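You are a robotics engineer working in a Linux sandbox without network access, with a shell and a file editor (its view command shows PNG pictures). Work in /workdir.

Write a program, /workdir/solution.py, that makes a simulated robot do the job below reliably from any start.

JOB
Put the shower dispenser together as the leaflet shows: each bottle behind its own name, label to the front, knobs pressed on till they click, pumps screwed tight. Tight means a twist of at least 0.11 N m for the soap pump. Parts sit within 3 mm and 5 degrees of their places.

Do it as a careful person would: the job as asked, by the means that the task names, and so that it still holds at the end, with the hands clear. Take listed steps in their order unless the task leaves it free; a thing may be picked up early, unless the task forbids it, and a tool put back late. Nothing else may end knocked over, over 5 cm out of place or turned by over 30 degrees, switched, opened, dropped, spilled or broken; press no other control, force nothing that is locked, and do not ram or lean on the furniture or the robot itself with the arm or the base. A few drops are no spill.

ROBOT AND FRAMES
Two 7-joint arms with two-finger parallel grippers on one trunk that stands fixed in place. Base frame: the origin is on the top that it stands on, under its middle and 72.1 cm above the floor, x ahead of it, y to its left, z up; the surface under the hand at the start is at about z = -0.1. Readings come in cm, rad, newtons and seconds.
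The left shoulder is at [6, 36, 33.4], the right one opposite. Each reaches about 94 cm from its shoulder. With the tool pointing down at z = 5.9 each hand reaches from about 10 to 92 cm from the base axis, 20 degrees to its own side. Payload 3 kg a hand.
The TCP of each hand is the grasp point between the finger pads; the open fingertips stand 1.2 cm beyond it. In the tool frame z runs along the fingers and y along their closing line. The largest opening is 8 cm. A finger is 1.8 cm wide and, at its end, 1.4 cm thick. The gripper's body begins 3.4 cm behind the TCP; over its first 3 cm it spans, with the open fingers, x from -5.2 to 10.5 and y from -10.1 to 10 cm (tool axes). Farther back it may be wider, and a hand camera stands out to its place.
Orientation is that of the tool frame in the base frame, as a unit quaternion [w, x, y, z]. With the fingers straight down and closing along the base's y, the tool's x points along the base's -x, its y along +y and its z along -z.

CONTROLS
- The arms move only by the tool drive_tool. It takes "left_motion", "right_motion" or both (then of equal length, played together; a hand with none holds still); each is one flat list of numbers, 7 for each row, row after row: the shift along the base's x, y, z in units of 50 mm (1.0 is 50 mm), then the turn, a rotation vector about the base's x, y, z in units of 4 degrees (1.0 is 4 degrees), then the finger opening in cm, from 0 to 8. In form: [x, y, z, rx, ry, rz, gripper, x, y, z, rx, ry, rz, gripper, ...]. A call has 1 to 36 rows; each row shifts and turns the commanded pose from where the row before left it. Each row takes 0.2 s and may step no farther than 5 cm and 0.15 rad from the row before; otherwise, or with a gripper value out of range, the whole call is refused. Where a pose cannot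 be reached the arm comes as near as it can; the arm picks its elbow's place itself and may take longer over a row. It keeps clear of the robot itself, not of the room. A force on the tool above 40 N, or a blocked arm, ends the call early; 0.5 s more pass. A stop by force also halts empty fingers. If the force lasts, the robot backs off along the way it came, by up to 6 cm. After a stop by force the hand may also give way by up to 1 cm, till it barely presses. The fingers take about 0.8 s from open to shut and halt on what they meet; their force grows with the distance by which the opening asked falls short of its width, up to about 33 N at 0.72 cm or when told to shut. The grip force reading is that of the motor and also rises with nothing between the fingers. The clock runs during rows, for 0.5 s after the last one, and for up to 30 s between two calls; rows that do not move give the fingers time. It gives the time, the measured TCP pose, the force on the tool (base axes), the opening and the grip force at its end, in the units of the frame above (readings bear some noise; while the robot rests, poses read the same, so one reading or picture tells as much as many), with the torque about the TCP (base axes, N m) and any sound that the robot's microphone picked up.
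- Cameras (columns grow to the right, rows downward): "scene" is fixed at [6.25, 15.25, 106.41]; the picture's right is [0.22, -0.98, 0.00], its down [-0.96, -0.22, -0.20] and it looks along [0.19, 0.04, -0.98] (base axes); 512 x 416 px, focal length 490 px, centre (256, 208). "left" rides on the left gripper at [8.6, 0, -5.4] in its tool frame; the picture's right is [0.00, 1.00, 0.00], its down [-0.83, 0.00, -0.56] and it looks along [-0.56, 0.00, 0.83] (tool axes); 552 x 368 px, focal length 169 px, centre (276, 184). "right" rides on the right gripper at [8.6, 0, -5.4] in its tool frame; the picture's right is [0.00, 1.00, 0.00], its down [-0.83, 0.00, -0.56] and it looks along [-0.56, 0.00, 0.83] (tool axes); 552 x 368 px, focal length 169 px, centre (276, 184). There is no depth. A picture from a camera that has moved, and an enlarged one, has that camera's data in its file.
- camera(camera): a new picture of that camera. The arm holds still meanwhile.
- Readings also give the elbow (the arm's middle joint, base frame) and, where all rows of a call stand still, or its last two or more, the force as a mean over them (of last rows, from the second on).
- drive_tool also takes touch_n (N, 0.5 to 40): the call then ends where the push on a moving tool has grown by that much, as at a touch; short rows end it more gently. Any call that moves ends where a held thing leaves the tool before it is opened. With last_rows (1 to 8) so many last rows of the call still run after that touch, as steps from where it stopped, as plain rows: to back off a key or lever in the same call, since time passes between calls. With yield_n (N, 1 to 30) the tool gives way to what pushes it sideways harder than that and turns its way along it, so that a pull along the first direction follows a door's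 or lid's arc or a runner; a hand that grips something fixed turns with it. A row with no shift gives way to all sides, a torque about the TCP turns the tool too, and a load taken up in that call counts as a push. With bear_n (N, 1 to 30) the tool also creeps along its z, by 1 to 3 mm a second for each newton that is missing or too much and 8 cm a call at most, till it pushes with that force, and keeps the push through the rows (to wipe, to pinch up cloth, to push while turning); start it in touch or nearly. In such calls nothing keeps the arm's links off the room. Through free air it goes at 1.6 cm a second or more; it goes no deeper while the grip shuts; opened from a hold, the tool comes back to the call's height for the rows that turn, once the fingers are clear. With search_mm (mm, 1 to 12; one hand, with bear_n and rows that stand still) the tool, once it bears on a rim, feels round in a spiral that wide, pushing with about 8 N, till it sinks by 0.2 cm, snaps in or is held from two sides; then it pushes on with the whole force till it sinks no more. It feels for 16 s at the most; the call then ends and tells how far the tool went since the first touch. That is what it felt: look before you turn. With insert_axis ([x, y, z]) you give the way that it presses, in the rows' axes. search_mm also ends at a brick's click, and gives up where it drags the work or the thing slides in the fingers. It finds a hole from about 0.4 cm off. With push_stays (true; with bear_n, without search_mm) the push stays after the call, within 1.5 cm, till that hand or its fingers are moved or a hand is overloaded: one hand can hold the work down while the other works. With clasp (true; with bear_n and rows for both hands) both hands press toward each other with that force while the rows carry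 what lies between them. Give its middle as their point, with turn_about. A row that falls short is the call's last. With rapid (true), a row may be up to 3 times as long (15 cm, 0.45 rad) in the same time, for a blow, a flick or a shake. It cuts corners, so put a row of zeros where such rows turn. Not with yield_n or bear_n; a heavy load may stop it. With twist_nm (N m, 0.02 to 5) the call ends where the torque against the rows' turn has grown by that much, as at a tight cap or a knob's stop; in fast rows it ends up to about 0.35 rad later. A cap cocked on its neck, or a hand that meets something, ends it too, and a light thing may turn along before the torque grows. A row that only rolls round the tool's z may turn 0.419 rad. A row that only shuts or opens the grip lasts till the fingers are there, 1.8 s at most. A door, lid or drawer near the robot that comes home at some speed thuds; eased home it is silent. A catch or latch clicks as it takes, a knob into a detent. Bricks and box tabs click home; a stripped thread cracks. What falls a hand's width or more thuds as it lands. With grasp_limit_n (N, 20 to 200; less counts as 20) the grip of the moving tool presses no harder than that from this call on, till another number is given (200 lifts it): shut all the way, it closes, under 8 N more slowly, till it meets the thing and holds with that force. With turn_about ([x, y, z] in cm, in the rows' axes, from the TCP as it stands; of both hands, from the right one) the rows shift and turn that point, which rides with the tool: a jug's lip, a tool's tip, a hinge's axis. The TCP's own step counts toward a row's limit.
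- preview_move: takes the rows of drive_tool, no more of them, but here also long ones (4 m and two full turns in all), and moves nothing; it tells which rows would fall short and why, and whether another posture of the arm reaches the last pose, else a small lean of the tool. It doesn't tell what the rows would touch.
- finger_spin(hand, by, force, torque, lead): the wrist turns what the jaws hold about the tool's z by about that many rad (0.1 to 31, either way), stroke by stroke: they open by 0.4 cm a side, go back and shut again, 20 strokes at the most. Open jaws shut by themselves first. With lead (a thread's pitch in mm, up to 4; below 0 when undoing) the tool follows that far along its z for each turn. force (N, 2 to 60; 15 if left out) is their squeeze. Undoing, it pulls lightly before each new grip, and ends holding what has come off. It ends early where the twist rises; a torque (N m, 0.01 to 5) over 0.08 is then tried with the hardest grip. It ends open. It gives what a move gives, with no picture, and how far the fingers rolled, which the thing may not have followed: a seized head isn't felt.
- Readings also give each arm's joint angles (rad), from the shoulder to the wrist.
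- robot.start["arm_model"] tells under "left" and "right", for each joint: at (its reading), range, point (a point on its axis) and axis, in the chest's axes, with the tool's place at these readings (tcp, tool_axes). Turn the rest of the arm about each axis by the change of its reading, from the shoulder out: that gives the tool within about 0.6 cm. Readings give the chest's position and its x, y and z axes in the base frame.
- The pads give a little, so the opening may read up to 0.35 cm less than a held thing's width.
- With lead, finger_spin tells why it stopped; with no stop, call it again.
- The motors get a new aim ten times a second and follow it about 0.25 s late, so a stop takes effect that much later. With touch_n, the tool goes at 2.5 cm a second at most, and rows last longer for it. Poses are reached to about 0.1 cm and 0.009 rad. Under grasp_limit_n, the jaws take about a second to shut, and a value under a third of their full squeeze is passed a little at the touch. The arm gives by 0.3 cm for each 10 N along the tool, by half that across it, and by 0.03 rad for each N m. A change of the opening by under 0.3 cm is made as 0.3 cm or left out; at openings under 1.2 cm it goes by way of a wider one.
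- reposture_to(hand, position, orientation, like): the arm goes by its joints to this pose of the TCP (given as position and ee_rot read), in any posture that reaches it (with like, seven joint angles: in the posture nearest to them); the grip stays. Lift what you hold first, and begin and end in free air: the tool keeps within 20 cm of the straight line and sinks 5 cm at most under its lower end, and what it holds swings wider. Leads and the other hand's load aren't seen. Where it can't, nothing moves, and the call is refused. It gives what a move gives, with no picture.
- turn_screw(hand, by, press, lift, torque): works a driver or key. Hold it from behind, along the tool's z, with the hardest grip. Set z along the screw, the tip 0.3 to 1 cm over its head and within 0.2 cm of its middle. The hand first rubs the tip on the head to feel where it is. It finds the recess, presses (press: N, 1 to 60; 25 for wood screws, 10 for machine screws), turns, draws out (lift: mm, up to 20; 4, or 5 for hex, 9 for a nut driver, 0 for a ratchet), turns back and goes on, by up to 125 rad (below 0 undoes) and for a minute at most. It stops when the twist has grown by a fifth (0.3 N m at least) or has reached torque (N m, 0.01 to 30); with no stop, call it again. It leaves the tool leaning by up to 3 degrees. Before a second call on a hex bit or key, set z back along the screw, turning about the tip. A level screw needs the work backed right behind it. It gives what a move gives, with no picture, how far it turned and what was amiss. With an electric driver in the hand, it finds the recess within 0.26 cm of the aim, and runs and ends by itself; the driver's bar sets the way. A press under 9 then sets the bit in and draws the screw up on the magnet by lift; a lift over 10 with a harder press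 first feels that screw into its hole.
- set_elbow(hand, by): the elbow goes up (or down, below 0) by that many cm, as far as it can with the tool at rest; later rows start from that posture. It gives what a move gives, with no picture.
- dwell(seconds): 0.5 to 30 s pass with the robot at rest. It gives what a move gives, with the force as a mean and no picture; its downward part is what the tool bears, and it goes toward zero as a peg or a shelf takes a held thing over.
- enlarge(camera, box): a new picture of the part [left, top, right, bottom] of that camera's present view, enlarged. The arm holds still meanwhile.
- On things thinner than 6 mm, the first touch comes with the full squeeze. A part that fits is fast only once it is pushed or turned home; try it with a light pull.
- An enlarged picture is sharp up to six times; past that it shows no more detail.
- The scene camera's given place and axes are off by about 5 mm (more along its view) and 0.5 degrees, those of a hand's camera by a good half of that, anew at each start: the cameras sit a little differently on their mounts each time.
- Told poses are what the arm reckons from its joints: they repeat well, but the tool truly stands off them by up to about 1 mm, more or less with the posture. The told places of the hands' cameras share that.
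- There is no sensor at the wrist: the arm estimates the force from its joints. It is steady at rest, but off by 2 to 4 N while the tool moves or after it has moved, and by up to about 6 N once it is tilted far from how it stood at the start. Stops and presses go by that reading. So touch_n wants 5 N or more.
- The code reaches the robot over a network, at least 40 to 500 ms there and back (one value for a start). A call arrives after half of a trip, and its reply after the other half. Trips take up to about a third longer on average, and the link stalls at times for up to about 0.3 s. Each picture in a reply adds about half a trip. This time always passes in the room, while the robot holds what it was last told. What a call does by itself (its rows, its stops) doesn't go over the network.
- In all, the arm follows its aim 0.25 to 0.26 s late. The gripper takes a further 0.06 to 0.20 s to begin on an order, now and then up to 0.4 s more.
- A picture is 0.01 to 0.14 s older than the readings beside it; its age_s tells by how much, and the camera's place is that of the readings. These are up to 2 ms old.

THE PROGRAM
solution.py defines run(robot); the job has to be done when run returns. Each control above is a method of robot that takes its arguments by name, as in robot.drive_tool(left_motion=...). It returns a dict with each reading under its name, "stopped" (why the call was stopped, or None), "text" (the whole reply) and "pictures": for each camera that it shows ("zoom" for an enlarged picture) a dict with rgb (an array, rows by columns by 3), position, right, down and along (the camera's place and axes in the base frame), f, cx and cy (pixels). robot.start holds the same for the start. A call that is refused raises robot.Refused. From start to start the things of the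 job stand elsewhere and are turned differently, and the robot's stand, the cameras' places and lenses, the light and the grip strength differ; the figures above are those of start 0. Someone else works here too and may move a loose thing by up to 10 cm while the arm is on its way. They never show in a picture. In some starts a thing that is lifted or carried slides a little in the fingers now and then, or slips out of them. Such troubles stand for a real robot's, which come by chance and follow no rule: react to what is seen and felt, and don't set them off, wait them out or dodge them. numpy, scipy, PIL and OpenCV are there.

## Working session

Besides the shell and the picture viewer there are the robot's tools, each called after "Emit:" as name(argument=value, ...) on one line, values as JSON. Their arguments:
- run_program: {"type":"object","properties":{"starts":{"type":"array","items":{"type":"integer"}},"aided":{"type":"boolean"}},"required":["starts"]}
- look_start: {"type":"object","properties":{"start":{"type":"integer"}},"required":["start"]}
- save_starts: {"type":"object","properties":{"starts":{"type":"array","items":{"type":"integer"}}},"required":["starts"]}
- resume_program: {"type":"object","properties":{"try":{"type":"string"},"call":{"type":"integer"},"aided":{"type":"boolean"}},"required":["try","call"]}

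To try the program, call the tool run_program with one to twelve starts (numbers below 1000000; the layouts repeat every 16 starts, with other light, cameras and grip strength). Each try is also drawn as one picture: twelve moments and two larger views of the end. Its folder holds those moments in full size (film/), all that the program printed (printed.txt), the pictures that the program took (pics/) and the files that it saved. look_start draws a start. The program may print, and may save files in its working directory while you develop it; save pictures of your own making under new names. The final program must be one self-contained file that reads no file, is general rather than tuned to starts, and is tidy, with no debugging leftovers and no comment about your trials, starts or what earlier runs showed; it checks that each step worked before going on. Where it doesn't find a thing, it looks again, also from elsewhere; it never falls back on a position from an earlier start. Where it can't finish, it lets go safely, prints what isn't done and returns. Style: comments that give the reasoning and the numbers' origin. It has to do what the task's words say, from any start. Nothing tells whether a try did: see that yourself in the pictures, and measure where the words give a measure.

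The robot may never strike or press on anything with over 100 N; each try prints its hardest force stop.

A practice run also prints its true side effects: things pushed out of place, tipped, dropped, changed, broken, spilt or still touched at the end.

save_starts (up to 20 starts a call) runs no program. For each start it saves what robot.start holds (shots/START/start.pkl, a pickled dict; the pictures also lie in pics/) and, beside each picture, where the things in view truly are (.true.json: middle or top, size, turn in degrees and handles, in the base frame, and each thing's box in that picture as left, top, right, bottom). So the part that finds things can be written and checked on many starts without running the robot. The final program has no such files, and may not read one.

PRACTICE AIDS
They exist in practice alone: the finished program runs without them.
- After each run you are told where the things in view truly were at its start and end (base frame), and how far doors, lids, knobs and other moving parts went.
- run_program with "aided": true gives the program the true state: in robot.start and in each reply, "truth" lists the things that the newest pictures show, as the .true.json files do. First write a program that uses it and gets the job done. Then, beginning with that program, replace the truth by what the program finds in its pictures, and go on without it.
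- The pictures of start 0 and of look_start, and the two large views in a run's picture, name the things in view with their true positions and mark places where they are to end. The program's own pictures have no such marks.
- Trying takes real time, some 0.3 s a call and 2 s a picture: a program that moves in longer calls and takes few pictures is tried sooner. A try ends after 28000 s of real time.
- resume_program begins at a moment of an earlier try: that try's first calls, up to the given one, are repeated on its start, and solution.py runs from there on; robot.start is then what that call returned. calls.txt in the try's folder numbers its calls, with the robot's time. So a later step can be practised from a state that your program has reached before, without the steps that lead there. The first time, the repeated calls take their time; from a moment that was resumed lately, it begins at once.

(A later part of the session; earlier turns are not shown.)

```bash
cd /workdir && cat src/60_body.py
```

```text
# ---------------------------------------------------------------------------
# Moving
# ---------------------------------------------------------------------------

class Trouble(Exception):
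    """A step did not work out. The job then looks again and repeats it."""


class NoWay(Trouble):
    """A move cannot be made; nothing has been touched."""


def other_than(hand):
    return HANDS[hand == "left"]


def between(one, other, share):
    twist = turn_vector(other[:3, :3] @ one[:3, :3].T)
    return frame(one[:3, 3] + share * (other[:3, 3] - one[:3, 3]), turn(share * twist) @ one[:3, :3])


def load_balls(shape, grip):
    """Balls over a held part's surface, in the tool frame."""
    points = np.unique(np.round(shape.points / 1.5), axis=0, return_index=True)[1]
    return np.c_[apply(grip, shape.points[points]), np.full(len(points), 0.3)]


class Body:
    """The robot, with its latest readings. It knows the room and keeps the arms clear of it."""

    WALL_GAP = 2.5          # the walls are known to about 1.5 cm
    TRAVEL_GAP = 2.5        # between a travelling hand, or its load, and other things
    ARM_GAP = 9.0           # between the two arms: reposture_to wants about 8 cm ...
    NEAR_GAP = 4.5          # ... and drive_tool about 4
    BUMP = 12.0             # N: twice what the force estimate may be off by in a tilting move

    def __init__(self, robot, room):
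        self.robot, self.room = robot, room
        self.readings = dict(robot.start)
        self.arms = {hand: Arm(robot.start, hand) for hand in HANDS}
        self.asked = {hand: 8.0 for hand in HANDS}      # the opening that each hand was last told
        self.load = {hand: None for hand in HANDS}      # (thing, its pose in the tool frame)
        self.trail = {hand: [] for hand in HANDS}       # tool poses that lead back to travelling height
        self.fixed = [(STAND, np.eye(4)), (BOOM, BOOM_POSE)] \
            + [(FOOT, shift(*arm.shoulder[:2])) for arm in self.arms.values()]
        self.fixed_blocks = Blocks(self.fixed)
        self.feet = {hand: Blocks([foot]) for hand, foot in zip(HANDS, self.fixed[2:])}
        self.random = np.random.default_rng(0)
        self.still = True
        self.heard = ""

    def call(self, control, **arguments):
        try:
            reply = getattr(self.robot, control)(**arguments)
        except self.robot.Refused as refusal:
            raise NoWay(f"{control} was refused: {refusal}") from None
        self.readings.update(reply)
        self.still = control == "dwell"
        self.heard += "".join(line for line in reply["text"].splitlines() if line.startswith("heard"))
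        for hand, load in self.load.items():
            if load:
                part, grip = load
                part.pose = self.tool(hand) @ grip
                if self.opening(hand) < 0.5 * part.width_at(inverse(grip)):
                    self.load[hand] = None
                    part.lose()
                    raise Trouble(f"the {part.name} slipped out of the fingers")
        return reply

    def settle(self):
        """The arm creeps on by about half a millimetre after a move."""
        if not self.still:
            self.call("dwell", seconds=0.5)

    def joints(self, hand):
        return np.array(self.readings[f"{hand}_joint angles"], float)

    def opening(self, hand):
        return self.readings[f"{hand}_gripper_width"]

    def force(self, hand):
        return np.array(self.readings[f"{hand}_ft_force"], float)

    def tool(self, hand):
        axes = Rotation.from_quat(np.roll(self.readings[f"{hand}_ee_rot"], -1)).as_matrix()
        return frame(self.readings[f"{hand}_position"], axes)

    def balls(self, hand, joints=None):
        """Arm and hand together, for each posture."""
        joints = self.joints(hand) if joints is None else joints
        arm = self.arms[hand]
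        parts = arm.balls(joints), carried(arm.tool_pose(joints), HAND_HULL)
        return np.hstack([part[0] for part in parts]), np.hstack([part[1] for part in parts])

    # -- clearance ----------------------------------------------------------

    def tool_gaps(self, poses, balls, blocks, floor=0.0):
        """Gaps from balls that ride on the tool to the table, to the things on it and to the robot's fixed parts."""
        centres, radii = carried(poses, balls)
        above = (centres[..., 2] - radii).min(1) - self.room.level - floor
        return np.array([above, blocks.gap(centres, radii), self.fixed_blocks.gap(centres, radii)])

    def tool_gap(self, poses, balls, blocks, floor=0.0):
        return self.tool_gaps(poses, balls, blocks, floor).min(0)

    def travel_slack(self, poses, balls, blocks):
        return self.tool_gap(poses, balls, blocks, self.room.cruise) - self.TRAVEL_GAP

    def arm_slack(self, hand, joints, blocks, travelling):
        return self.arm_slacks(hand, joints, blocks, travelling).min(0)

    def arm_slacks(self, hand, joints, blocks, travelling):
        """How much more room than needed the arm has from walls, things and the robot's own parts."""
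        arm = self.arms[hand]
        centres, radii = self.balls(hand, joints)
        links = np.r_[arm.ball_links, np.full(len(HAND_HULL), 7)]

        def of(first, last):
            chosen = (links >= first) & (links <= last)
            return centres[:, chosen], radii[chosen]

        outer = of(2, 6)
        body = carried(arm.tool_pose(joints), HAND_BALLS)
        foot = self.feet[other_than(hand)]
        shoulder = self.arms[other_than(hand)].shoulder[None, None], np.array([10.0])
        return np.array([self.room.wall_gap(*of(2, 7)) - self.WALL_GAP,
                         (outer[0][..., 2] - outer[1]).min(1) - travelling * self.room.cruise - 2,
                         blocks.gap(*of(2, 5)) - 1.5, blocks.gap(*of(6, 6)) - 0.3,
                         self.fixed_blocks.gap(*outer) - 1.5, self.fixed_blocks.gap(*body) - 1.2,
                         foot.gap(*outer, 13.0) - (self.ARM_GAP if travelling else self.NEAR_GAP),
                         ball_gap(of(2, 7), shoulder) - travelling * self.ARM_GAP,
                         foot.gap(*body, 8.0) - travelling * self.NEAR_GAP,
                         ball_gap(of(0, 1), of(5, 6)) - 1, ball_gap(of(0, 3), body) - 1.5])

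    def travel_balls(self, hand):
        balls = [HAND_BALLS, finger_balls(self.opening(hand))]
        if self.load[hand]:
            balls.append(load_balls(self.load[hand][0].shape, self.load[hand][1]))
        return np.vstack(balls)

    def surroundings(self, *but):
        return self.room.blocks([*but, *(load[0] for load in self.load.values() if load)])

    # -- choosing postures ----------------------------------------------------

    def strain(self, hand, joints, slack):
        return self.arms[hand].awkwardness(joints) + 0.25 * np.maximum(3 - slack, 0) ** 2

    def follow(self, hand, lines, blocks, travelling=True):
        """The best postures along each line of tool poses: (costs, joints). No way costs infinity."""
        arm, lines = self.arms[hand], np.array(lines)
        costs, chosen = np.full(len(lines), np.inf), np.zeros(lines.shape[:2] + (7,))
        if not len(lines):
            return costs, chosen
        if len(lines) > 100:    # in lots, to spare memory
            lots = [self.follow(hand, lines[k:k + 100], blocks, travelling) for k in range(0, len(lines), 100)]
            return tuple(np.concatenate(column) for column in zip(*lots))
        seeds = [np.vstack([self.joints(hand), arm.seeds(line[0], 0 if travelling else 10, self.random)])
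                 for line in lines]
        owner = np.repeat(np.arange(len(lines)), len(seeds[0]))
        path, cost = np.vstack(seeds)[:, None], np.zeros(len(owner))
        for k in range(lines.shape[1]):
            joints, good = arm.solve(lines[owner, k], path[:, -1])
            if k:
                good &= np.abs(joints - path[:, -1])[:, :6].max(1) < 0.7
            if not good.any():
                return costs, chosen
            slack = np.full(len(good), -1.0)
            slack[good] = self.arm_slack(hand, joints[good], blocks, travelling)
            cost = np.maximum(cost, self.strain(hand, joints, slack))
            good = slack > 0
            path, cost, owner = np.hstack([path, joints[:, None]])[good], cost[good], owner[good]
            if not good.any():
                return costs, chosen
        cost += 0.1 * np.abs(path[:, -1] - self.joints(hand)).max(1)
        for k in np.argsort(-cost):
            costs[owner[k]], chosen[owner[k]] = cost[k], path[k, 1:]
        return costs, chosen

    def dips(self, hand, goals, heights, openings, blocks):
        """Like follow, for going straight up from each tool pose among the things."""
        costs, chosen = np.full(len(goals), np.inf), np.zeros((len(goals), 2, 7))
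        poses = np.repeat(goals[:, None], 2 + int(max(heights) / 2), 1)
        poses[..., 2, 3] += np.linspace(0, heights, poses.shape[1]).T

        def gaps(lines, balls):
            return self.tool_gap(lines.reshape(-1, 4, 4), balls, blocks).reshape(len(lines), -1).min(1)

        body, fingers = gaps(poses, HAND_BALLS), np.zeros(len(goals))
        for opening in set(openings):
            fingers[openings == opening] = gaps(poses[openings == opening], finger_balls(opening))
        free = (body > 0.5) & (fingers > 0)
        costs[free], chosen[free] = self.follow(hand, poses[free][:, [0, -1]], blocks, False)
        return costs + np.maximum(1.8 - body, 0), chosen

    def way_out(self, hand, joints, pairs):
        """Postures, joined by straight tool moves, from one among the things to one fit for travel; or None.

        pairs: balls that ride on the tool, each lot with the blocks that it has to keep off."""
        arm, ways, count = self.arms[hand], [(0.0, [joints])], 150
        both, blocks = np.vstack([balls for balls, _ in pairs]), pairs[0][1]

        def gaps(poses):
            return np.min([self.tool_gap(poses, *pair) for pair in pairs], 0)

        least_gap = min(0.8, gaps(arm.tool_pose(joints))[0] - 0.1)
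        least_slack = min(0.0, self.arm_slack(hand, joints, blocks, False)[0] - 0.1)
        # Straight up if that is roomy; else random legs, each round going on from the best ends so far.
        for tries in (4, count, count, count):
            parents = self.random.integers(len(ways), size=tries)
            now, cost = np.array([ways[k][1][-1] for k in parents]), np.array([ways[k][0] for k in parents])
            starts = arm.tool_pose(now)
            wild = self.random.uniform(0, 1, (tries, 1)) * (np.arange(tries)[:, None] > 3)
            moves, twists = wild * self.random.normal(0, 8, (tries, 3)), wild * self.random.normal(0, 0.3, (tries, 3))
            centres, radii = carried(starts, both)
            short = self.room.level + self.room.cruise + self.TRAVEL_GAP - (centres[..., 2] - radii).min(1)
            stretch = 1 + wild[:, 0] * np.where(np.arange(tries) % 3 == 2, -1, 0.25)
            moves[:, 2] = (np.maximum(short, 0) + 2.5) * stretch
            moves[:4, 2] += (0, 2, 4, 6)
            cost += 0.03 * np.linalg.norm(moves, axis=1) + 0.5 * np.linalg.norm(twists, axis=1)
            alive = np.arange(tries)
            for share in np.linspace(0.1, 1, 10):
                poses = starts[alive]
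                poses[:, :3, :3] = Rotation.from_rotvec(share * twists[alive]).as_matrix() @ poses[:, :3, :3]
                poses[:, :3, 3] += share * moves[alive]
                moved, good = arm.solve(poses, now[alive], rounds=12)
                slack, gap = self.arm_slack(hand, moved, blocks, False), gaps(poses)
                good &= (np.abs(moved - now[alive]).max(1) < 0.3) & (slack > least_slack) & (gap > least_gap)
                now[alive] = moved
                cost[alive] += 0.1 * (self.strain(hand, moved, slack) + 2 * np.maximum(2 - gap, 0))
                alive = alive[good]
                if not len(alive):
                    break
            else:
                slack = np.minimum(self.arm_slack(hand, now[alive], blocks, True),
                                   self.travel_slack(arm.tool_pose(now[alive]), both, blocks))
                if slack.max() > 0:
                    k = min(alive[slack > 0], key=lambda k: cost[k] + 0.5 * arm.awkwardness(now[k]))
                    return ways[parents[k]][1] + [now[k]]
                best = alive[np.argsort(cost[alive] - 0.3 * slack)[:8]]
                ways = ways[:1] + [(cost[k], ways[parents[k]][1] + [now[k]]) for k in best]
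        return None

    def free_steps(self, hand, poses, blocks, balls):
        """How many of these tool poses, which lead on from the present one, the arm can pass through."""
        arm, joints = self.arms[hand], [self.joints(hand)]
        for pose in poses:
            reached, good = arm.solve(pose, joints[-1:])
            if not good[0]:
                break
            joints.append(reached[0])
        joints = np.array(joints)
        slacks = np.array([self.arm_slack(hand, joints, blocks, False),
                           self.tool_gap(arm.tool_pose(joints), balls, blocks) - 0.8,
                           ball_gap(self.balls(hand, joints), self.balls(other_than(hand))) - self.NEAR_GAP])
        return int(np.cumprod(np.all(slacks >= np.minimum(slacks[:, :1] - 0.1, 0), 0)).sum()) - 1

    def is_free(self, hand, goal):
        """Whether the tool, with its load, can go straight from here to a pose close by."""
        poses = [between(self.tool(hand), goal, k / 6) for k in range(1, 7)]
        return self.free_steps(hand, poses, self.surroundings(), self.travel_balls(hand)) == len(poses)

    def can_glide(self, hand, poses):
        """Ask the robot itself whether it can go through these poses, since its own limits are what counts."""
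        rows = []
        for here, there in zip([self.tool(hand), *poses], poses):
            leg = np.r_[(there[:3, 3] - here[:3, 3]) / 5, np.degrees(turn_vector(there[:3, :3] @ here[:3, :3].T)) / 4]
            rows += [*(leg / 4).tolist(), self.asked[hand]] * 4
        text = self.robot.preview_move(**{f"{hand}_motion": rows})["text"]
        if "fall short" in text: print('   preview', text[:260]) #DEV
        return "fall short" not in text

    # -- moves ----------------------------------------------------------------

    def swing(self, hand, route, splits=3):
        """Go along a route. False if the arm took another posture on the way, for which the rest wasn't planned."""
        for joints in route:
            pose = self.arms[hand].tool_pose(joints)[0]
            try:
                self.call("reposture_to", hand=hand, position=pose[:3, 3].tolist(), like=joints.tolist(),
                          orientation=np.roll(Rotation.from_matrix(pose[:3, :3]).as_quat(), 1).tolist())
            except NoWay:
                # A long swing that the robot refuses with a load often goes in shorter ones.
                if not splits:
                    raise
                if not self.swing(hand, [(self.joints(hand) + joints) / 2, joints], splits - 1):
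                    return False
            if self.readings["stopped"]:
                raise Trouble(self.readings["stopped"])
            if np.abs(self.joints(hand) - joints).max() > 0.3: print('   POSTURE', joints, self.joints(hand)) #DEV
            if np.abs(self.joints(hand) - joints).max() > 0.3 and joints is not route[-1]:
                return False
        return True

    def make_way(self, hand, passing, working, thorough):
        """Take the other arm away if it is near postures that this one will travel through or work in."""
        idle = other_than(hand)
        centres, radii = self.balls(hand, np.array([*passing, *working]))
        margins = np.array([self.ARM_GAP] * len(passing) + [self.NEAR_GAP] * len(working))
        swept = centres.reshape(1, -1, 3), (margins[:, None] + radii).ravel()
        now = ball_gap(self.balls(idle), swept)[0]
        if now > 2:
            return
        foot = shift(*self.arms[idle].shoulder[:2])
        spots = [[foot @ spin(z=bearing) @ shift(out, 0, high) @ pointing_down(0)]
                 for bearing in rad(np.arange(-100, 101, 20)) for out in (32, 42, 52) for high in (34, 48)]
        costs, joints = self.follow(idle, spots, self.surroundings())
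        gaps, beside = np.array([[ball_gap(self.balls(idle, posture), other)[0] for other in (swept, self.balls(hand))]
                                 for posture in joints[:, 0]]).T
        costs = np.where((gaps > now + 0.5) & (beside > self.ARM_GAP),
                         costs - 0.3 * np.minimum(gaps, 16) - 2 * np.minimum(gaps, 2), np.inf)
        for rank, k in enumerate(np.argsort(costs)[:6]):
            route = np.isfinite(costs[k]) and Router(self, idle, joints[k, 0]).route(thorough and rank > 3)
            with contextlib.suppress(NoWay):
                if route and self.swing(idle, route):
                    return

    def travel(self, hand, goal, then=(), thorough=False):
        """Go through free air to a posture. then: postures that will follow, which need room too."""
        for either in HANDS:
            self.rise(either)
        for _ in range(3):
            route = Router(self, hand, goal, alone=True).route(thorough)
            if route:
                legs = zip([self.joints(hand)] + route, route)
                self.make_way(hand, [joints for leg in legs for joints in np.linspace(*leg, 10)], then, thorough)
                route = Router(self, hand, goal).route(thorough, route[:-1])
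            if not route:
                break
            if self.swing(hand, route):
                return
        raise NoWay(f"no clear way for the {hand} arm")

    def descend(self, hand, poses):
        """Go in among the things, slowly enough to stop at a touch, and remember the way back."""
        for pose in poses:
            self.trail[hand].append(self.tool(hand))
            self.glide(hand, pose, touch_n=self.BUMP)
        self.trail[hand].append(self.tool(hand))

    def rise(self, hand):
        """Go back the way the hand came, and on until hand and load are fit for travel."""
        trail, self.trail[hand] = self.trail[hand], []
        if trail and trail[-1][2, 3] > self.tool(hand)[2, 3] + 0.2:
            # No part weighs near 12 N, so a load that pulls back that hard is caught on something.
            if self.step(hand, UP * (trail[-1][2, 3] - self.tool(hand)[2, 3]), touch_n=self.BUMP)["stopped"] \
                    and self.load[hand]:
                raise Trouble(f"the {self.release(hand).name} is stuck")
        for pose in trail[::-1]:
            if apart(pose, self.tool(hand)) > 0.5 or angle_between(pose, self.tool(hand)) > 0.05:
                if not self.gets_to(hand, pose):
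                    break
        for _ in range(4):
            balls, blocks = self.travel_balls(hand), self.surroundings()
            if self.travel_slack(self.tool(hand)[None], balls, blocks)[0] >= -0.5:
                return
            way = self.way_out(hand, self.joints(hand), [(balls, blocks)])
            poses = self.arms[hand].tool_pose(way[1:]) if way else [shift(z=3.0) @ self.tool(hand)]
            all(self.gets_to(hand, pose, touch_n=self.BUMP) for pose in poses)

    def gets_to(self, hand, goal, **options):
        """A straight move that may fail."""
        stopped = self.step_to(hand, goal, **options)["stopped"]
        return not stopped and apart(self.tool(hand), goal) < 1.0 and angle_between(self.tool(hand), goal) < 0.1

    def step(self, hand, move=(0, 0, 0), twist=(0, 0, 0), speed=12.0, rate=0.6, wait=0, **options):
        """Shift (cm) and turn (rad) the tool evenly, at speed cm/s or rate rad/s; then wait some rows."""
        count = int(np.ceil(max(np.linalg.norm(move) / speed, np.linalg.norm(twist) / rate, 0.1) / 0.2))
        count = min(count, 36 - wait)
        row = [*np.divide(move, 5 * count), *np.degrees(twist) / (4 * count), self.asked[hand]]
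        rows = row * count + [0, 0, 0, 0, 0, 0, self.asked[hand]] * wait
        return self.call("drive_tool", **{f"{hand}_motion": [float(v) for v in rows]}, **options)

    def step_to(self, hand, goal, **options):
        here = self.tool(hand)
        return self.step(hand, goal[:3, 3] - here[:3, 3], turn_vector(goal[:3, :3] @ here[:3, :3].T), **options)

    def glide(self, hand, goal, **options):
        """A straight move that should meet nothing."""
        reply = self.step_to(hand, goal, **options)
        if reply["stopped"]:
            raise Trouble(reply["stopped"])
        if apart(self.tool(hand), goal) > 1.0:
            raise Trouble(f"the {hand} hand fell short of its goal")

    def glide_exactly(self, hand, goal, within=0.04):
        """One move ends up to a millimetre off; small further ones take up the rest."""
        for _ in range(3):
            self.glide(hand, goal, speed=4.0, wait=2)
            if apart(self.tool(hand), goal) < within and angle_between(self.tool(hand), goal) < within / 8:
                break

    def set_opening(self, hand, width, **options):
        self.asked[hand] = float(np.clip(width, 0, 8))
        return self.step(hand, **options)

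    def release(self, hand, spare=1.0):
        """Let go of the load, and return it."""
        (part, grip), self.load[hand] = self.load[hand], None
        self.set_opening(hand, max(part.span_at(inverse(grip)), self.opening(hand)) + spare, wait=3)
        return part
```

```bash
cd /workdir && cat src/78_handle.py src/80_job.py
```

```text
# ---------------------------------------------------------------------------
# Taking parts and setting them down
# ---------------------------------------------------------------------------

class Handling:
    GAPE = 1.4          # how much wider than a part the fingers open to take it
    LOOSE = 0.7         # ... and to let it go
    HOME = 0.25         # a part that stops higher than this above its seat isn't in (3 mm are allowed)
    ELBOW_ROOM = 20.0   # round a fallen part: half the hand's width, and as much for its lean
    TOUCH = 7.0         # N; the force estimate is off by up to 4 N in motion

    def __init__(self, survey):
        self.survey, self.kit, self.eyes, self.body, self.room = survey, survey.kit, survey.eyes, survey.body, survey.room
        self.tried = []     # (hand, posture) of the ways tried with the present part

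    def clear_of(self, part, pose, tool):
        """How far the hand has to go straight up to be off the part, or the part out of what it stands in."""
        fingers = apply(pose, part.shape.corners)[:, 2].max() - tool[2, 3] + 1.9
        caddy = self.kit.caddy.pose
        if min(apart(pose, caddy @ seat) for seat in part.seats) < 4:
            return max(fingers, part.entry + 0.6)
        if part.shape is PUMP and tilt(pose) < 0.5:
            return TUBE + 0.8
        return fingers

    def dips(self, hand, part, poses, holds, spare):
        """Body.dips for each pose of the part and hold on it. Equal tool poses are planned once."""
        goals = np.array(poses) @ np.array(holds)
        keys = np.round(goals[:, :3].reshape(len(goals), -1), 2) + 0.0
        _, first, back = np.unique(keys, axis=0, return_index=True, return_inverse=True)
        heights = [self.clear_of(part, poses[k % len(poses)], goals[k]) for k in first]
        openings = np.array([part.span_at(holds[k % len(holds)]) + spare for k in first])
        costs, joints = self.body.dips(hand, goals[first], heights, openings, self.body.surroundings(part))
        return costs[back.ravel()], joints[back.ravel()]

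    def picks(self, part, cornered=False):
        """(cost, hand, hold, postures) of each way to take the part, the cheapest first."""
        found, holds = [], part.present_holds(cornered)
        for hand in HANDS * bool(holds):
            costs, joints = self.dips(hand, part, [part.pose], [hold for _, hold in holds], self.GAPE)
            found += [(cost + extra, hand, hold, postures)
                      for (extra, hold), cost, postures in zip(holds, costs, joints) if np.isfinite(cost)]
        if not cornered and sum(pick[0] < 3 for pick in found) < 5:
            return self.picks(part, True)
        return sorted(found, key=lambda pick: pick[0])

    def costs(self, hand, part, holds, poses, spare):
        """A table of what it costs to have the part in each of these holds (rows) at each of these poses."""
        costs = self.dips(hand, part, list(poses) * len(holds), [hold for hold in holds for _ in poses], spare)[0]
        return costs.reshape(len(holds), -1)

    def ways(self, part, picks, targets, onward=0.0):
        """Those picks with which the part can go to one of the targets, at their whole cost, the cheapest first."""
        found = []
        for hand in HANDS:
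            own = [pick for pick in picks if pick[1] == hand]
            if own and len(targets):
                ends = (self.costs(hand, part, [pick[2] for pick in own], targets, self.LOOSE) + onward).min(1)
                found += [(pick[0] + end, *pick[1:]) for pick, end in zip(own, ends) if np.isfinite(end)]
        return sorted(found, key=lambda way: way[0])

    def relays(self, part, picks):
        """Like ways, to a spot on the table."""
        return picks and self.ways(part, picks[:20], *self.stations(part, *picks[0][1:3]))

    def free_spots(self, part, hands, rest=np.eye(4)):
        """Poses with room all round, well within these hands' reach. A pump stands only in the rack."""
        room, body, kit = self.room, self.body, self.kit
        yaws = np.array([spin(z=heading(kit.caddy.pose) + yaw) for yaw in ALL_ROUND]) @ rest
        if part.shape is PUMP and tilt(rest) < 0.5:
            others = [pump.pose for pump in kit.pumps if pump is not part and pump.pose is not None]
            return np.vstack([frame(hole) @ yaws for hole in apply(kit.rack.pose, RACK_HOLES)
                              if all(apart(frame(hole), pose) > 2 for pose in others)])
        spots = room.spots(4.0, 14.0)
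        poses = np.array([frame(spot) @ yaws for spot in spots])
        blocks = Blocks(room.placed([part]) + [(BAR, room.bar_rest)] + body.fixed)
        gaps = blocks.gap(*carried(poses.reshape(-1, 4, 4), load_balls(part.shape, np.eye(4))), 8.0).reshape(len(spots), -1)
        unease = sum(np.maximum(np.abs(np.linalg.norm((spots - body.arms[hand].shoulder)[:, :2], axis=1) - 51) - 12, 0)
                     for hand in hands) - 2 * gaps.max(1)
        for other in kit.parts:
            if other.fallen and other is not part and other.pose is not None:
                unease += 3 * np.maximum(self.ELBOW_ROOM + 3 - np.linalg.norm(spots - other.middle, axis=1), 0)
        chosen = []
        for k in np.argsort(unease):
            if len(chosen) < 5 and gaps[k].max() > 2 and all(np.linalg.norm(spots[k] - spots[other]) > 9 for other in chosen):
                chosen.append(k)
        return poses[chosen][gaps[chosen] > 2]

    def stations(self, part, hand, hold):
        """Poses in which this hand might leave the part, and what it would cost to get it from each to its seat."""
        extras, holds = (np.array(column) for column in zip(*part.holds))
        seats = [self.kit.caddy.pose @ seat for seat in self.kit.free_seats(part)]
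        poses, costs = [], []
        for taker in HANDS if part.is_firm(hold) or not part.fallen else ():
            spots = self.free_spots(part, {hand, taker})
            if len(spots):
                onward = extras + self.costs(taker, part, holds, seats, self.LOOSE).min(1)
                best = np.argsort(onward)[:3]
                poses += list(spots)
                # A spot with no known way on is still better than none.
                costs += list((onward[best, None] + self.costs(taker, part, holds[best], spots, self.GAPE)).min(0, initial=20))
        if part.fallen:
            least = min(costs, default=0)
            for extra, rest in part.stopovers(hold):
                spots = self.free_spots(part, {hand}, rest)
                poses += list(spots)
                costs += [least + extra] * len(spots)
        return poses, np.array(costs)

    def best_first(self, ways):
        """(way, whether to search thoroughly for a route to it): up to eight ways, then the best three again.

        Each one tried counts against those like it, so that retries differ."""
        ways, given = list(ways), []
        for _ in range(min(8, len(ways))):
            way = ways.pop(int(np.argmin([
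                cost + 0.7 * sum(hand == used and np.abs(postures[0] - joints).max() < 0.4 for used, joints in self.tried)
                for cost, hand, _, postures in ways])))
            self.tried.append((way[1], way[3][0]))
            given.append(way)
            yield way, False
        yield from ((way, True) for way in given[:3])

    def way_in(self, hand, part, pose, hold, joints, spare):
        """Postures from travelling height down to the hold on the part, or None."""
        body = self.body
        balls = np.vstack([HAND_BALLS, finger_balls(part.span_at(hold) + spare)])
        way = body.way_out(hand, joints[1], [(balls, self.room.blocks([part], [(part.shape, pose)])),
                                             (load_balls(part.shape, inverse(hold)), body.surroundings(part))])
        return way and [*way[::-1], joints[0]]

    def come_near(self, hand, way, thorough):
        """Travel to the start of a way in. Its tool poses from there, or None if the robot won't go it."""
        if way is None:
            return None
        rolled = [way[-1] + angle * (np.arange(7) == 6) for angle in ALL_ROUND[::3]]
        passed = [joints for leg in zip(way, way[1:]) for joints in np.linspace(*leg, 3)]
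        try:
            self.body.travel(hand, way[0], passed + rolled, thorough)
        except NoWay as reason:
            print('   no way', reason) #DEV
            return None
        poses = list(self.body.arms[hand].tool_pose(way))
        return poses[1:] if self.body.can_glide(hand, poses[1:] + poses[-2::-1]) else None

    def approach(self, part, ways):
        """Bring open fingers over the part, in the first of these ways that the robot can go: (hand, hold)."""
        body = self.body
        for (cost, hand, hold, joints), thorough in self.best_first(ways):
            print('take', part.name, hand, round(cost, 2), P(hold), joints[0]) #DEV
            poses = self.come_near(hand, self.way_in(hand, part, part.pose, hold, joints, self.GAPE), thorough)
            if poses:
                break
        else:
            raise NoWay(f"the {part.name} is out of reach")
        body.set_opening(hand, part.span_at(hold) + self.GAPE)
        view = self.eyes.wide(hand)
        if part.seat is None:
            self.survey.confirm(part, view, roughly=True)
        for gone in self.survey.review(view):
            raise Trouble(f"the {gone.name} is not where it was")
        body.descend(hand, poses[:-1])
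        print('   legs', len(poses), 'drift', body.joints(hand) - joints[1]) #DEV
        return hand, hold

    def grip(self, hand, part, hold):
        """Go down to the hold from straight above it, and shut the fingers."""
        body, goal = self.body, part.pose @ hold
        body.glide_exactly(hand, shift(z=body.tool(hand)[2, 3] - goal[2, 3]) @ goal, 0.08)
        body.step_to(hand, goal, speed=2.5, touch_n=self.TOUCH)
        if apart(body.tool(hand), goal) > 0.25:
            raise Trouble(f"the fingers met something on their way round the {part.name}")
        grip = inverse(body.tool(hand)) @ part.pose
        # At full speed the jaws would hit the dish's thin rim with a jolt.
        body.set_opening(hand, 0, wait=3, grasp_limit_n=30.0 if part.shape is DISH else 200.0)
        print('   width', body.opening(hand)) #DEV
        if not 0.6 * part.width_at(hold) < body.opening(hand) < part.span_at(hold) + 0.3:
            raise Trouble(f"the fingers did not close on the {part.name}")
        body.load[hand] = part, grip

    def take(self, part, ways):
        """Grip and lift the part. Returns the hand."""
        planned = part.pose
        hand, hold = self.approach(part, ways)
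        self.survey.confirm(part, self.eyes.close(hand, part.corners(), 2.0))
        if angle_between(part.pose, planned) > 0.7:
            raise Trouble(f"the label of the {part.name} is on another side than it seemed")
        self.grip(hand, part, hold)
        self.body.rise(hand)
        self.measure_grip(hand)
        return hand

    def measure_grip(self, hand):
        """See how the part really sits in the fingers. The pads leave it little play but along their faces."""
        body, eyes, (part, grip) = self.body, self.eyes, self.body.load[hand]
        if not part.is_firm(inverse(grip)):
            return
        body.settle()
        tool = body.tool(hand)
        part.pose = tool @ grip
        view = eyes.close(hand, part.corners(), 1.0)
        spread = (0.3, 0.05, 0.1, 0.02, 0.05, 0.05 if part.period else 0)
        pose, support = eyes.measure(part, part.pose, [view], spread, (0.6, 0.2, 0, 0), axes=tool)
        if support < 0.68:
            # Under the usual 0.7 to 0.85: it may have slid or swung between the pads.
            wide = eyes.wide(hand)
            slid = [tool @ shift(x, 0, z) @ spin(y=angle) @ grip for x in np.arange(-1.2, 1.3, 0.6)
                    for z in np.arange(-0.5, 1.6, 0.5) for angle in np.sinh(np.linspace(-3, 3, 15)) / 8]
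            found = [(likeness(wide, part, trial, wide.robot)[0], trial) for trial in slid]
            for _, trial in sorted(found, key=lambda entry: -entry[0])[:6]:
                trial = eyes.measure(part, trial, [wide], (0.5, 0.05, 0.5, 0.02, 0.2, spread[5]), (0.6, 0.2), axes=tool)[0]
                trial, better = eyes.measure(part, trial, [view], spread, (0.2, 0, 0), axes=tool)
                if better > support + 0.05:
                    pose, support = trial, better
        part.pose, body.load[hand] = pose, (part, inverse(tool) @ pose)
        d = body.load[hand][1] @ inverse(grip); print('   grip', d[:3, 3], np.degrees(turn_vector(d[:3, :3])), round(support, 2)) #DEV
        show(view, [(part.shape, part.pose)], 'grip') #DEV
        change = body.load[hand][1] @ inverse(grip)
        if apart(change, np.eye(4)) > 0.5 or angle_between(change, np.eye(4)) > 0.15:
            raise Trouble(f"the {part.name} has slid in the fingers, so its way is planned anew")

    def bring(self, hand, targets, onward=0.0):
        """Carry the load to just over the handiest of these poses; returns its index."""
        part, grip = self.body.load[hand]
        raised = [shift(z=0.2) @ target for target in targets]
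        costs, joints = self.dips(hand, part, raised, [inverse(grip)], self.LOOSE)
        costs += onward
        ways = [(costs[k], hand, k, joints[k]) for k in np.flatnonzero(np.isfinite(costs))]
        for (_, _, k, _), thorough in self.best_first(ways):
            way = self.way_in(hand, part, raised[k], inverse(grip), joints[k], self.LOOSE)
            poses = self.come_near(hand, way, thorough)
            if poses:
                self.body.descend(hand, poses[:-1])
                print('   legs', len(poses), 'drift', self.body.joints(hand) - joints[k, 1], joints[k, 1]) #DEV
                return k
        raise NoWay(f"the {part.name} cannot be brought to its place as it is held")

    def hold_at(self, hand, pose):
        self.body.glide_exactly(hand, pose @ inverse(self.body.load[hand][1]))

    def lower(self, hand, pose, beyond=0.5, force=TOUCH, speed=1.5):
        """Let the load down toward a pose until it meets something. Returns how far above it that is."""
        part = self.body.load[hand][0]
        self.body.step(hand, UP * (pose[2, 3] - part.pose[2, 3] - beyond), speed=speed, touch_n=force)
        print('   lowered', P(inverse(pose) @ part.pose), self.body.force(hand), bool(self.body.readings["stopped"])) #DEV
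        return part.pose[2, 3] - pose[2, 3]

    def lower_into(self, hand, pose, height, asides):
        """Let the load down into an opening. Where it bears on a rim, lift it off and try a little to the side."""
        for aside in [(0, 0, 0), *asides]:
            goal = frame(aside) @ pose
            self.hold_at(hand, shift(z=height) @ goal)
            stop = self.lower(hand, goal)
            if stop < self.HOME:
                return
            print('   BESIDE') #DEV
            height = stop + 0.4
            self.body.step(hand, 0.4 * UP, speed=2.0)
        raise Trouble(f"the {self.body.load[hand][0].name} did not go down into its place")

    def set_down(self, hand):
        """Leave the load on the table or in the rack, to take it anew from there."""
        (part, grip), rack = self.body.load[hand], self.kit.rack
        spots, onward = self.stations(part, hand, inverse(grip))
        spot = spots[self.bring(hand, spots, onward)]
        print('   station', P(spot)) #DEV
        in_rack = part.shape is PUMP and tilt(spot) < 0.5
        if in_rack:
            view = self.eyes.close(hand, rack.corners(), 1.0)
            seen = self.eyes.measure(rack, rack.pose, [view], (0.3, 0.3, 0, 0, 0, 0.01), (0.4, 0.15, 0))[0]
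            print('   rack', P(inverse(rack.pose) @ seen)); show(view, [(RACK, seen)], 'rack') #DEV
            spot, rack.pose = seen @ inverse(rack.pose) @ spot, seen
        self.measure_grip(hand)
        if in_rack:
            # The hand's camera hardly tells whether the tube leans toward it, so the tip may be off that way.
            across = unit(np.cross(UP, self.body.tool(hand)[:3, 1]))
            self.lower_into(hand, shift(z=TUBE - 1) @ spot, 2.0, np.outer((0.4, -0.4, 0.8, -0.8), across))
            self.body.gets_to(hand, shift(z=2.0) @ spot @ inverse(self.body.load[hand][1]), touch_n=self.TOUCH)
        else:
            self.hold_at(hand, shift(z=2.0) @ spot)
        if self.lower(hand, spot, speed=2.0) > (0.4 if tilt(spot) < 0.1 and not in_rack else 2.0):
            raise Trouble(f"something is under the {part.name}")
        self.body.release(hand, self.GAPE)
        part.pose, part.askew, part.fallen = spot, False, False
        self.body.rise(hand)
        if tilt(spot) > 0.1:
            part.lose()


# ---------------------------------------------------------------------------
# The job
# ---------------------------------------------------------------------------

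class Job:
    ATTEMPTS = 12       # for each part
    DETOUR = 2.0        # the cost of setting a part down on the way, against that of awkward postures

    def __init__(self, robot):
        self.kit = Kit()
        self.room = Room(self.kit.things)
        self.body = Body(robot, self.room)
        self.eyes = Eyes(self.body)
        self.survey = Survey(self.kit, self.eyes)
        self.handling = Handling(self.survey)
        self.fitting = Fitting(self.handling)
        self.robot = robot #DEV

    def work(self):
        if not self.insist("looking round", self.survey.begin, lambda: self.room.bar_rest is not None, 4):
            return
        for part in self.kit.parts:
            checkpoint(self, self.kit.parts.index(part)) #DEV
            # Later parts can go on over one that is in its place, even if it couldn't be confirmed.
            if not self.assemble(part) and part.seat is None:
                return

    def insist(self, what, step, is_done, attempts):
        for _ in range(attempts):
            try:
                self.clear_hands()
                step()
            except Trouble as trouble:
                print(f"{what}: {trouble}")
                print('TROUBLE at call', self.robot.n) #DEV
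                checkpoint(self, f't{self.robot.n}') #DEV
            if is_done():
                return True
        return False

    def assemble(self, part):
        def step():
            self.survey.locate(self.kit.caddy, part, *self.kit.bottles, *self.kit.pumps)
            if part.seat is None:
                self.place(part)
            elif not part.doubts % 2 and part.shape in (KNOB, PUMP) and not part.clicked:
                self.fitting.fasten(part)
            if part.seat is not None and not part.done:
                self.fitting.check(part)

        self.handling.tried.clear()
        return self.insist(part.name, step, lambda: part.done, self.ATTEMPTS)

    def place(self, part):
        """Carry the part to its seat or, if no good hold suits both ends, to a spot from where one does."""
        handling, kit = self.handling, self.kit
        hand = next((hand for hand, load in self.body.load.items() if load), None)
        if hand is None:
            if not part.fallen:
                self.survey.find_label(part)
            # Ways that are open in the model, yet fail again and again, count as shut.
            picks = handling.picks(part) if len(handling.tried) < 24 else []
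            seats = [kit.caddy.pose @ seat for seat in kit.free_seats(part)]
            ways = handling.ways(part, [pick for pick in picks if part.is_ready(pick[2])], seats)
            if not ways or ways[0][0] > picks[0][0] + self.DETOUR:
                relays = handling.relays(part, picks)
                if relays and (not ways or relays[0][0] + self.DETOUR < ways[0][0]):
                    print('RELAY') #DEV
                    return handling.set_down(handling.take(part, relays))
            if not ways:
                return self.make_room(part)
            hand = handling.take(part, ways)
        held, grip = self.body.load[hand]
        if not (held is part and part.is_ready(inverse(grip)) and self.fitting.fit(hand)):
            handling.set_down(hand)

    def make_room(self, part):
        """No hand can get at the part, so the nearest bottle that is still on the table is moved off."""
        handling = self.handling
        handling.tried.clear()
        near = [bottle for bottle in self.kit.bottles if bottle is not part and bottle.seat is None
                and np.linalg.norm(bottle.middle - part.middle) < handling.ELBOW_ROOM]
        for bottle in sorted(near, key=lambda bottle: np.linalg.norm(bottle.middle - part.middle)):
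            relays = handling.relays(bottle, handling.picks(bottle))
            if relays:
                return handling.set_down(handling.take(bottle, relays))
        part.lose()
        raise NoWay(f"no hand can get at the {part.name}")

    def clear_hands(self):
        body = self.body
        for hand in HANDS:
            # What is in its seat may be fast there, and must not be pulled on.
            if body.load[hand] and body.load[hand][0].seat is not None:
                body.release(hand)
            if not body.load[hand] and body.asked[hand] == 0:
                body.set_opening(hand, body.opening(hand) + 1.0, wait=3)
            body.rise(hand)

    def leave(self):
        """Put down whatever is still held, if need be right under the hand, and get clear."""
        body = self.body
        for hand in HANDS:
            if body.load[hand]:
                self.insist("putting down", lambda: body.load[hand] and self.handling.set_down(hand),
                            lambda: not body.load[hand], 2)
            if body.load[hand]:
                body.trail[hand].append(body.tool(hand))
                height = body.load[hand][0].corners()[:, 2].min() - self.room.level
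                body.step(hand, -height * UP, touch_n=self.handling.TOUCH)
                body.release(hand)
        self.clear_hands()


def run(robot):
    robot = Proxy(robot) #DEV
    job = Job(robot)
    for stage in (job.work, job.leave):
        try:
            stage()
        except Exception as trouble:     # whatever went wrong, the hands still have to let go and get clear
            print(f"Stopped: {trouble}.")
            import traceback; print(traceback.format_exc()) #DEV
    missing = [part.name for part in job.kit.parts if not part.done]
    print("Not done: " + ", ".join(missing) if missing else "The dispenser is put together.")
    print('cpu', time.process_time()) #DEV
```

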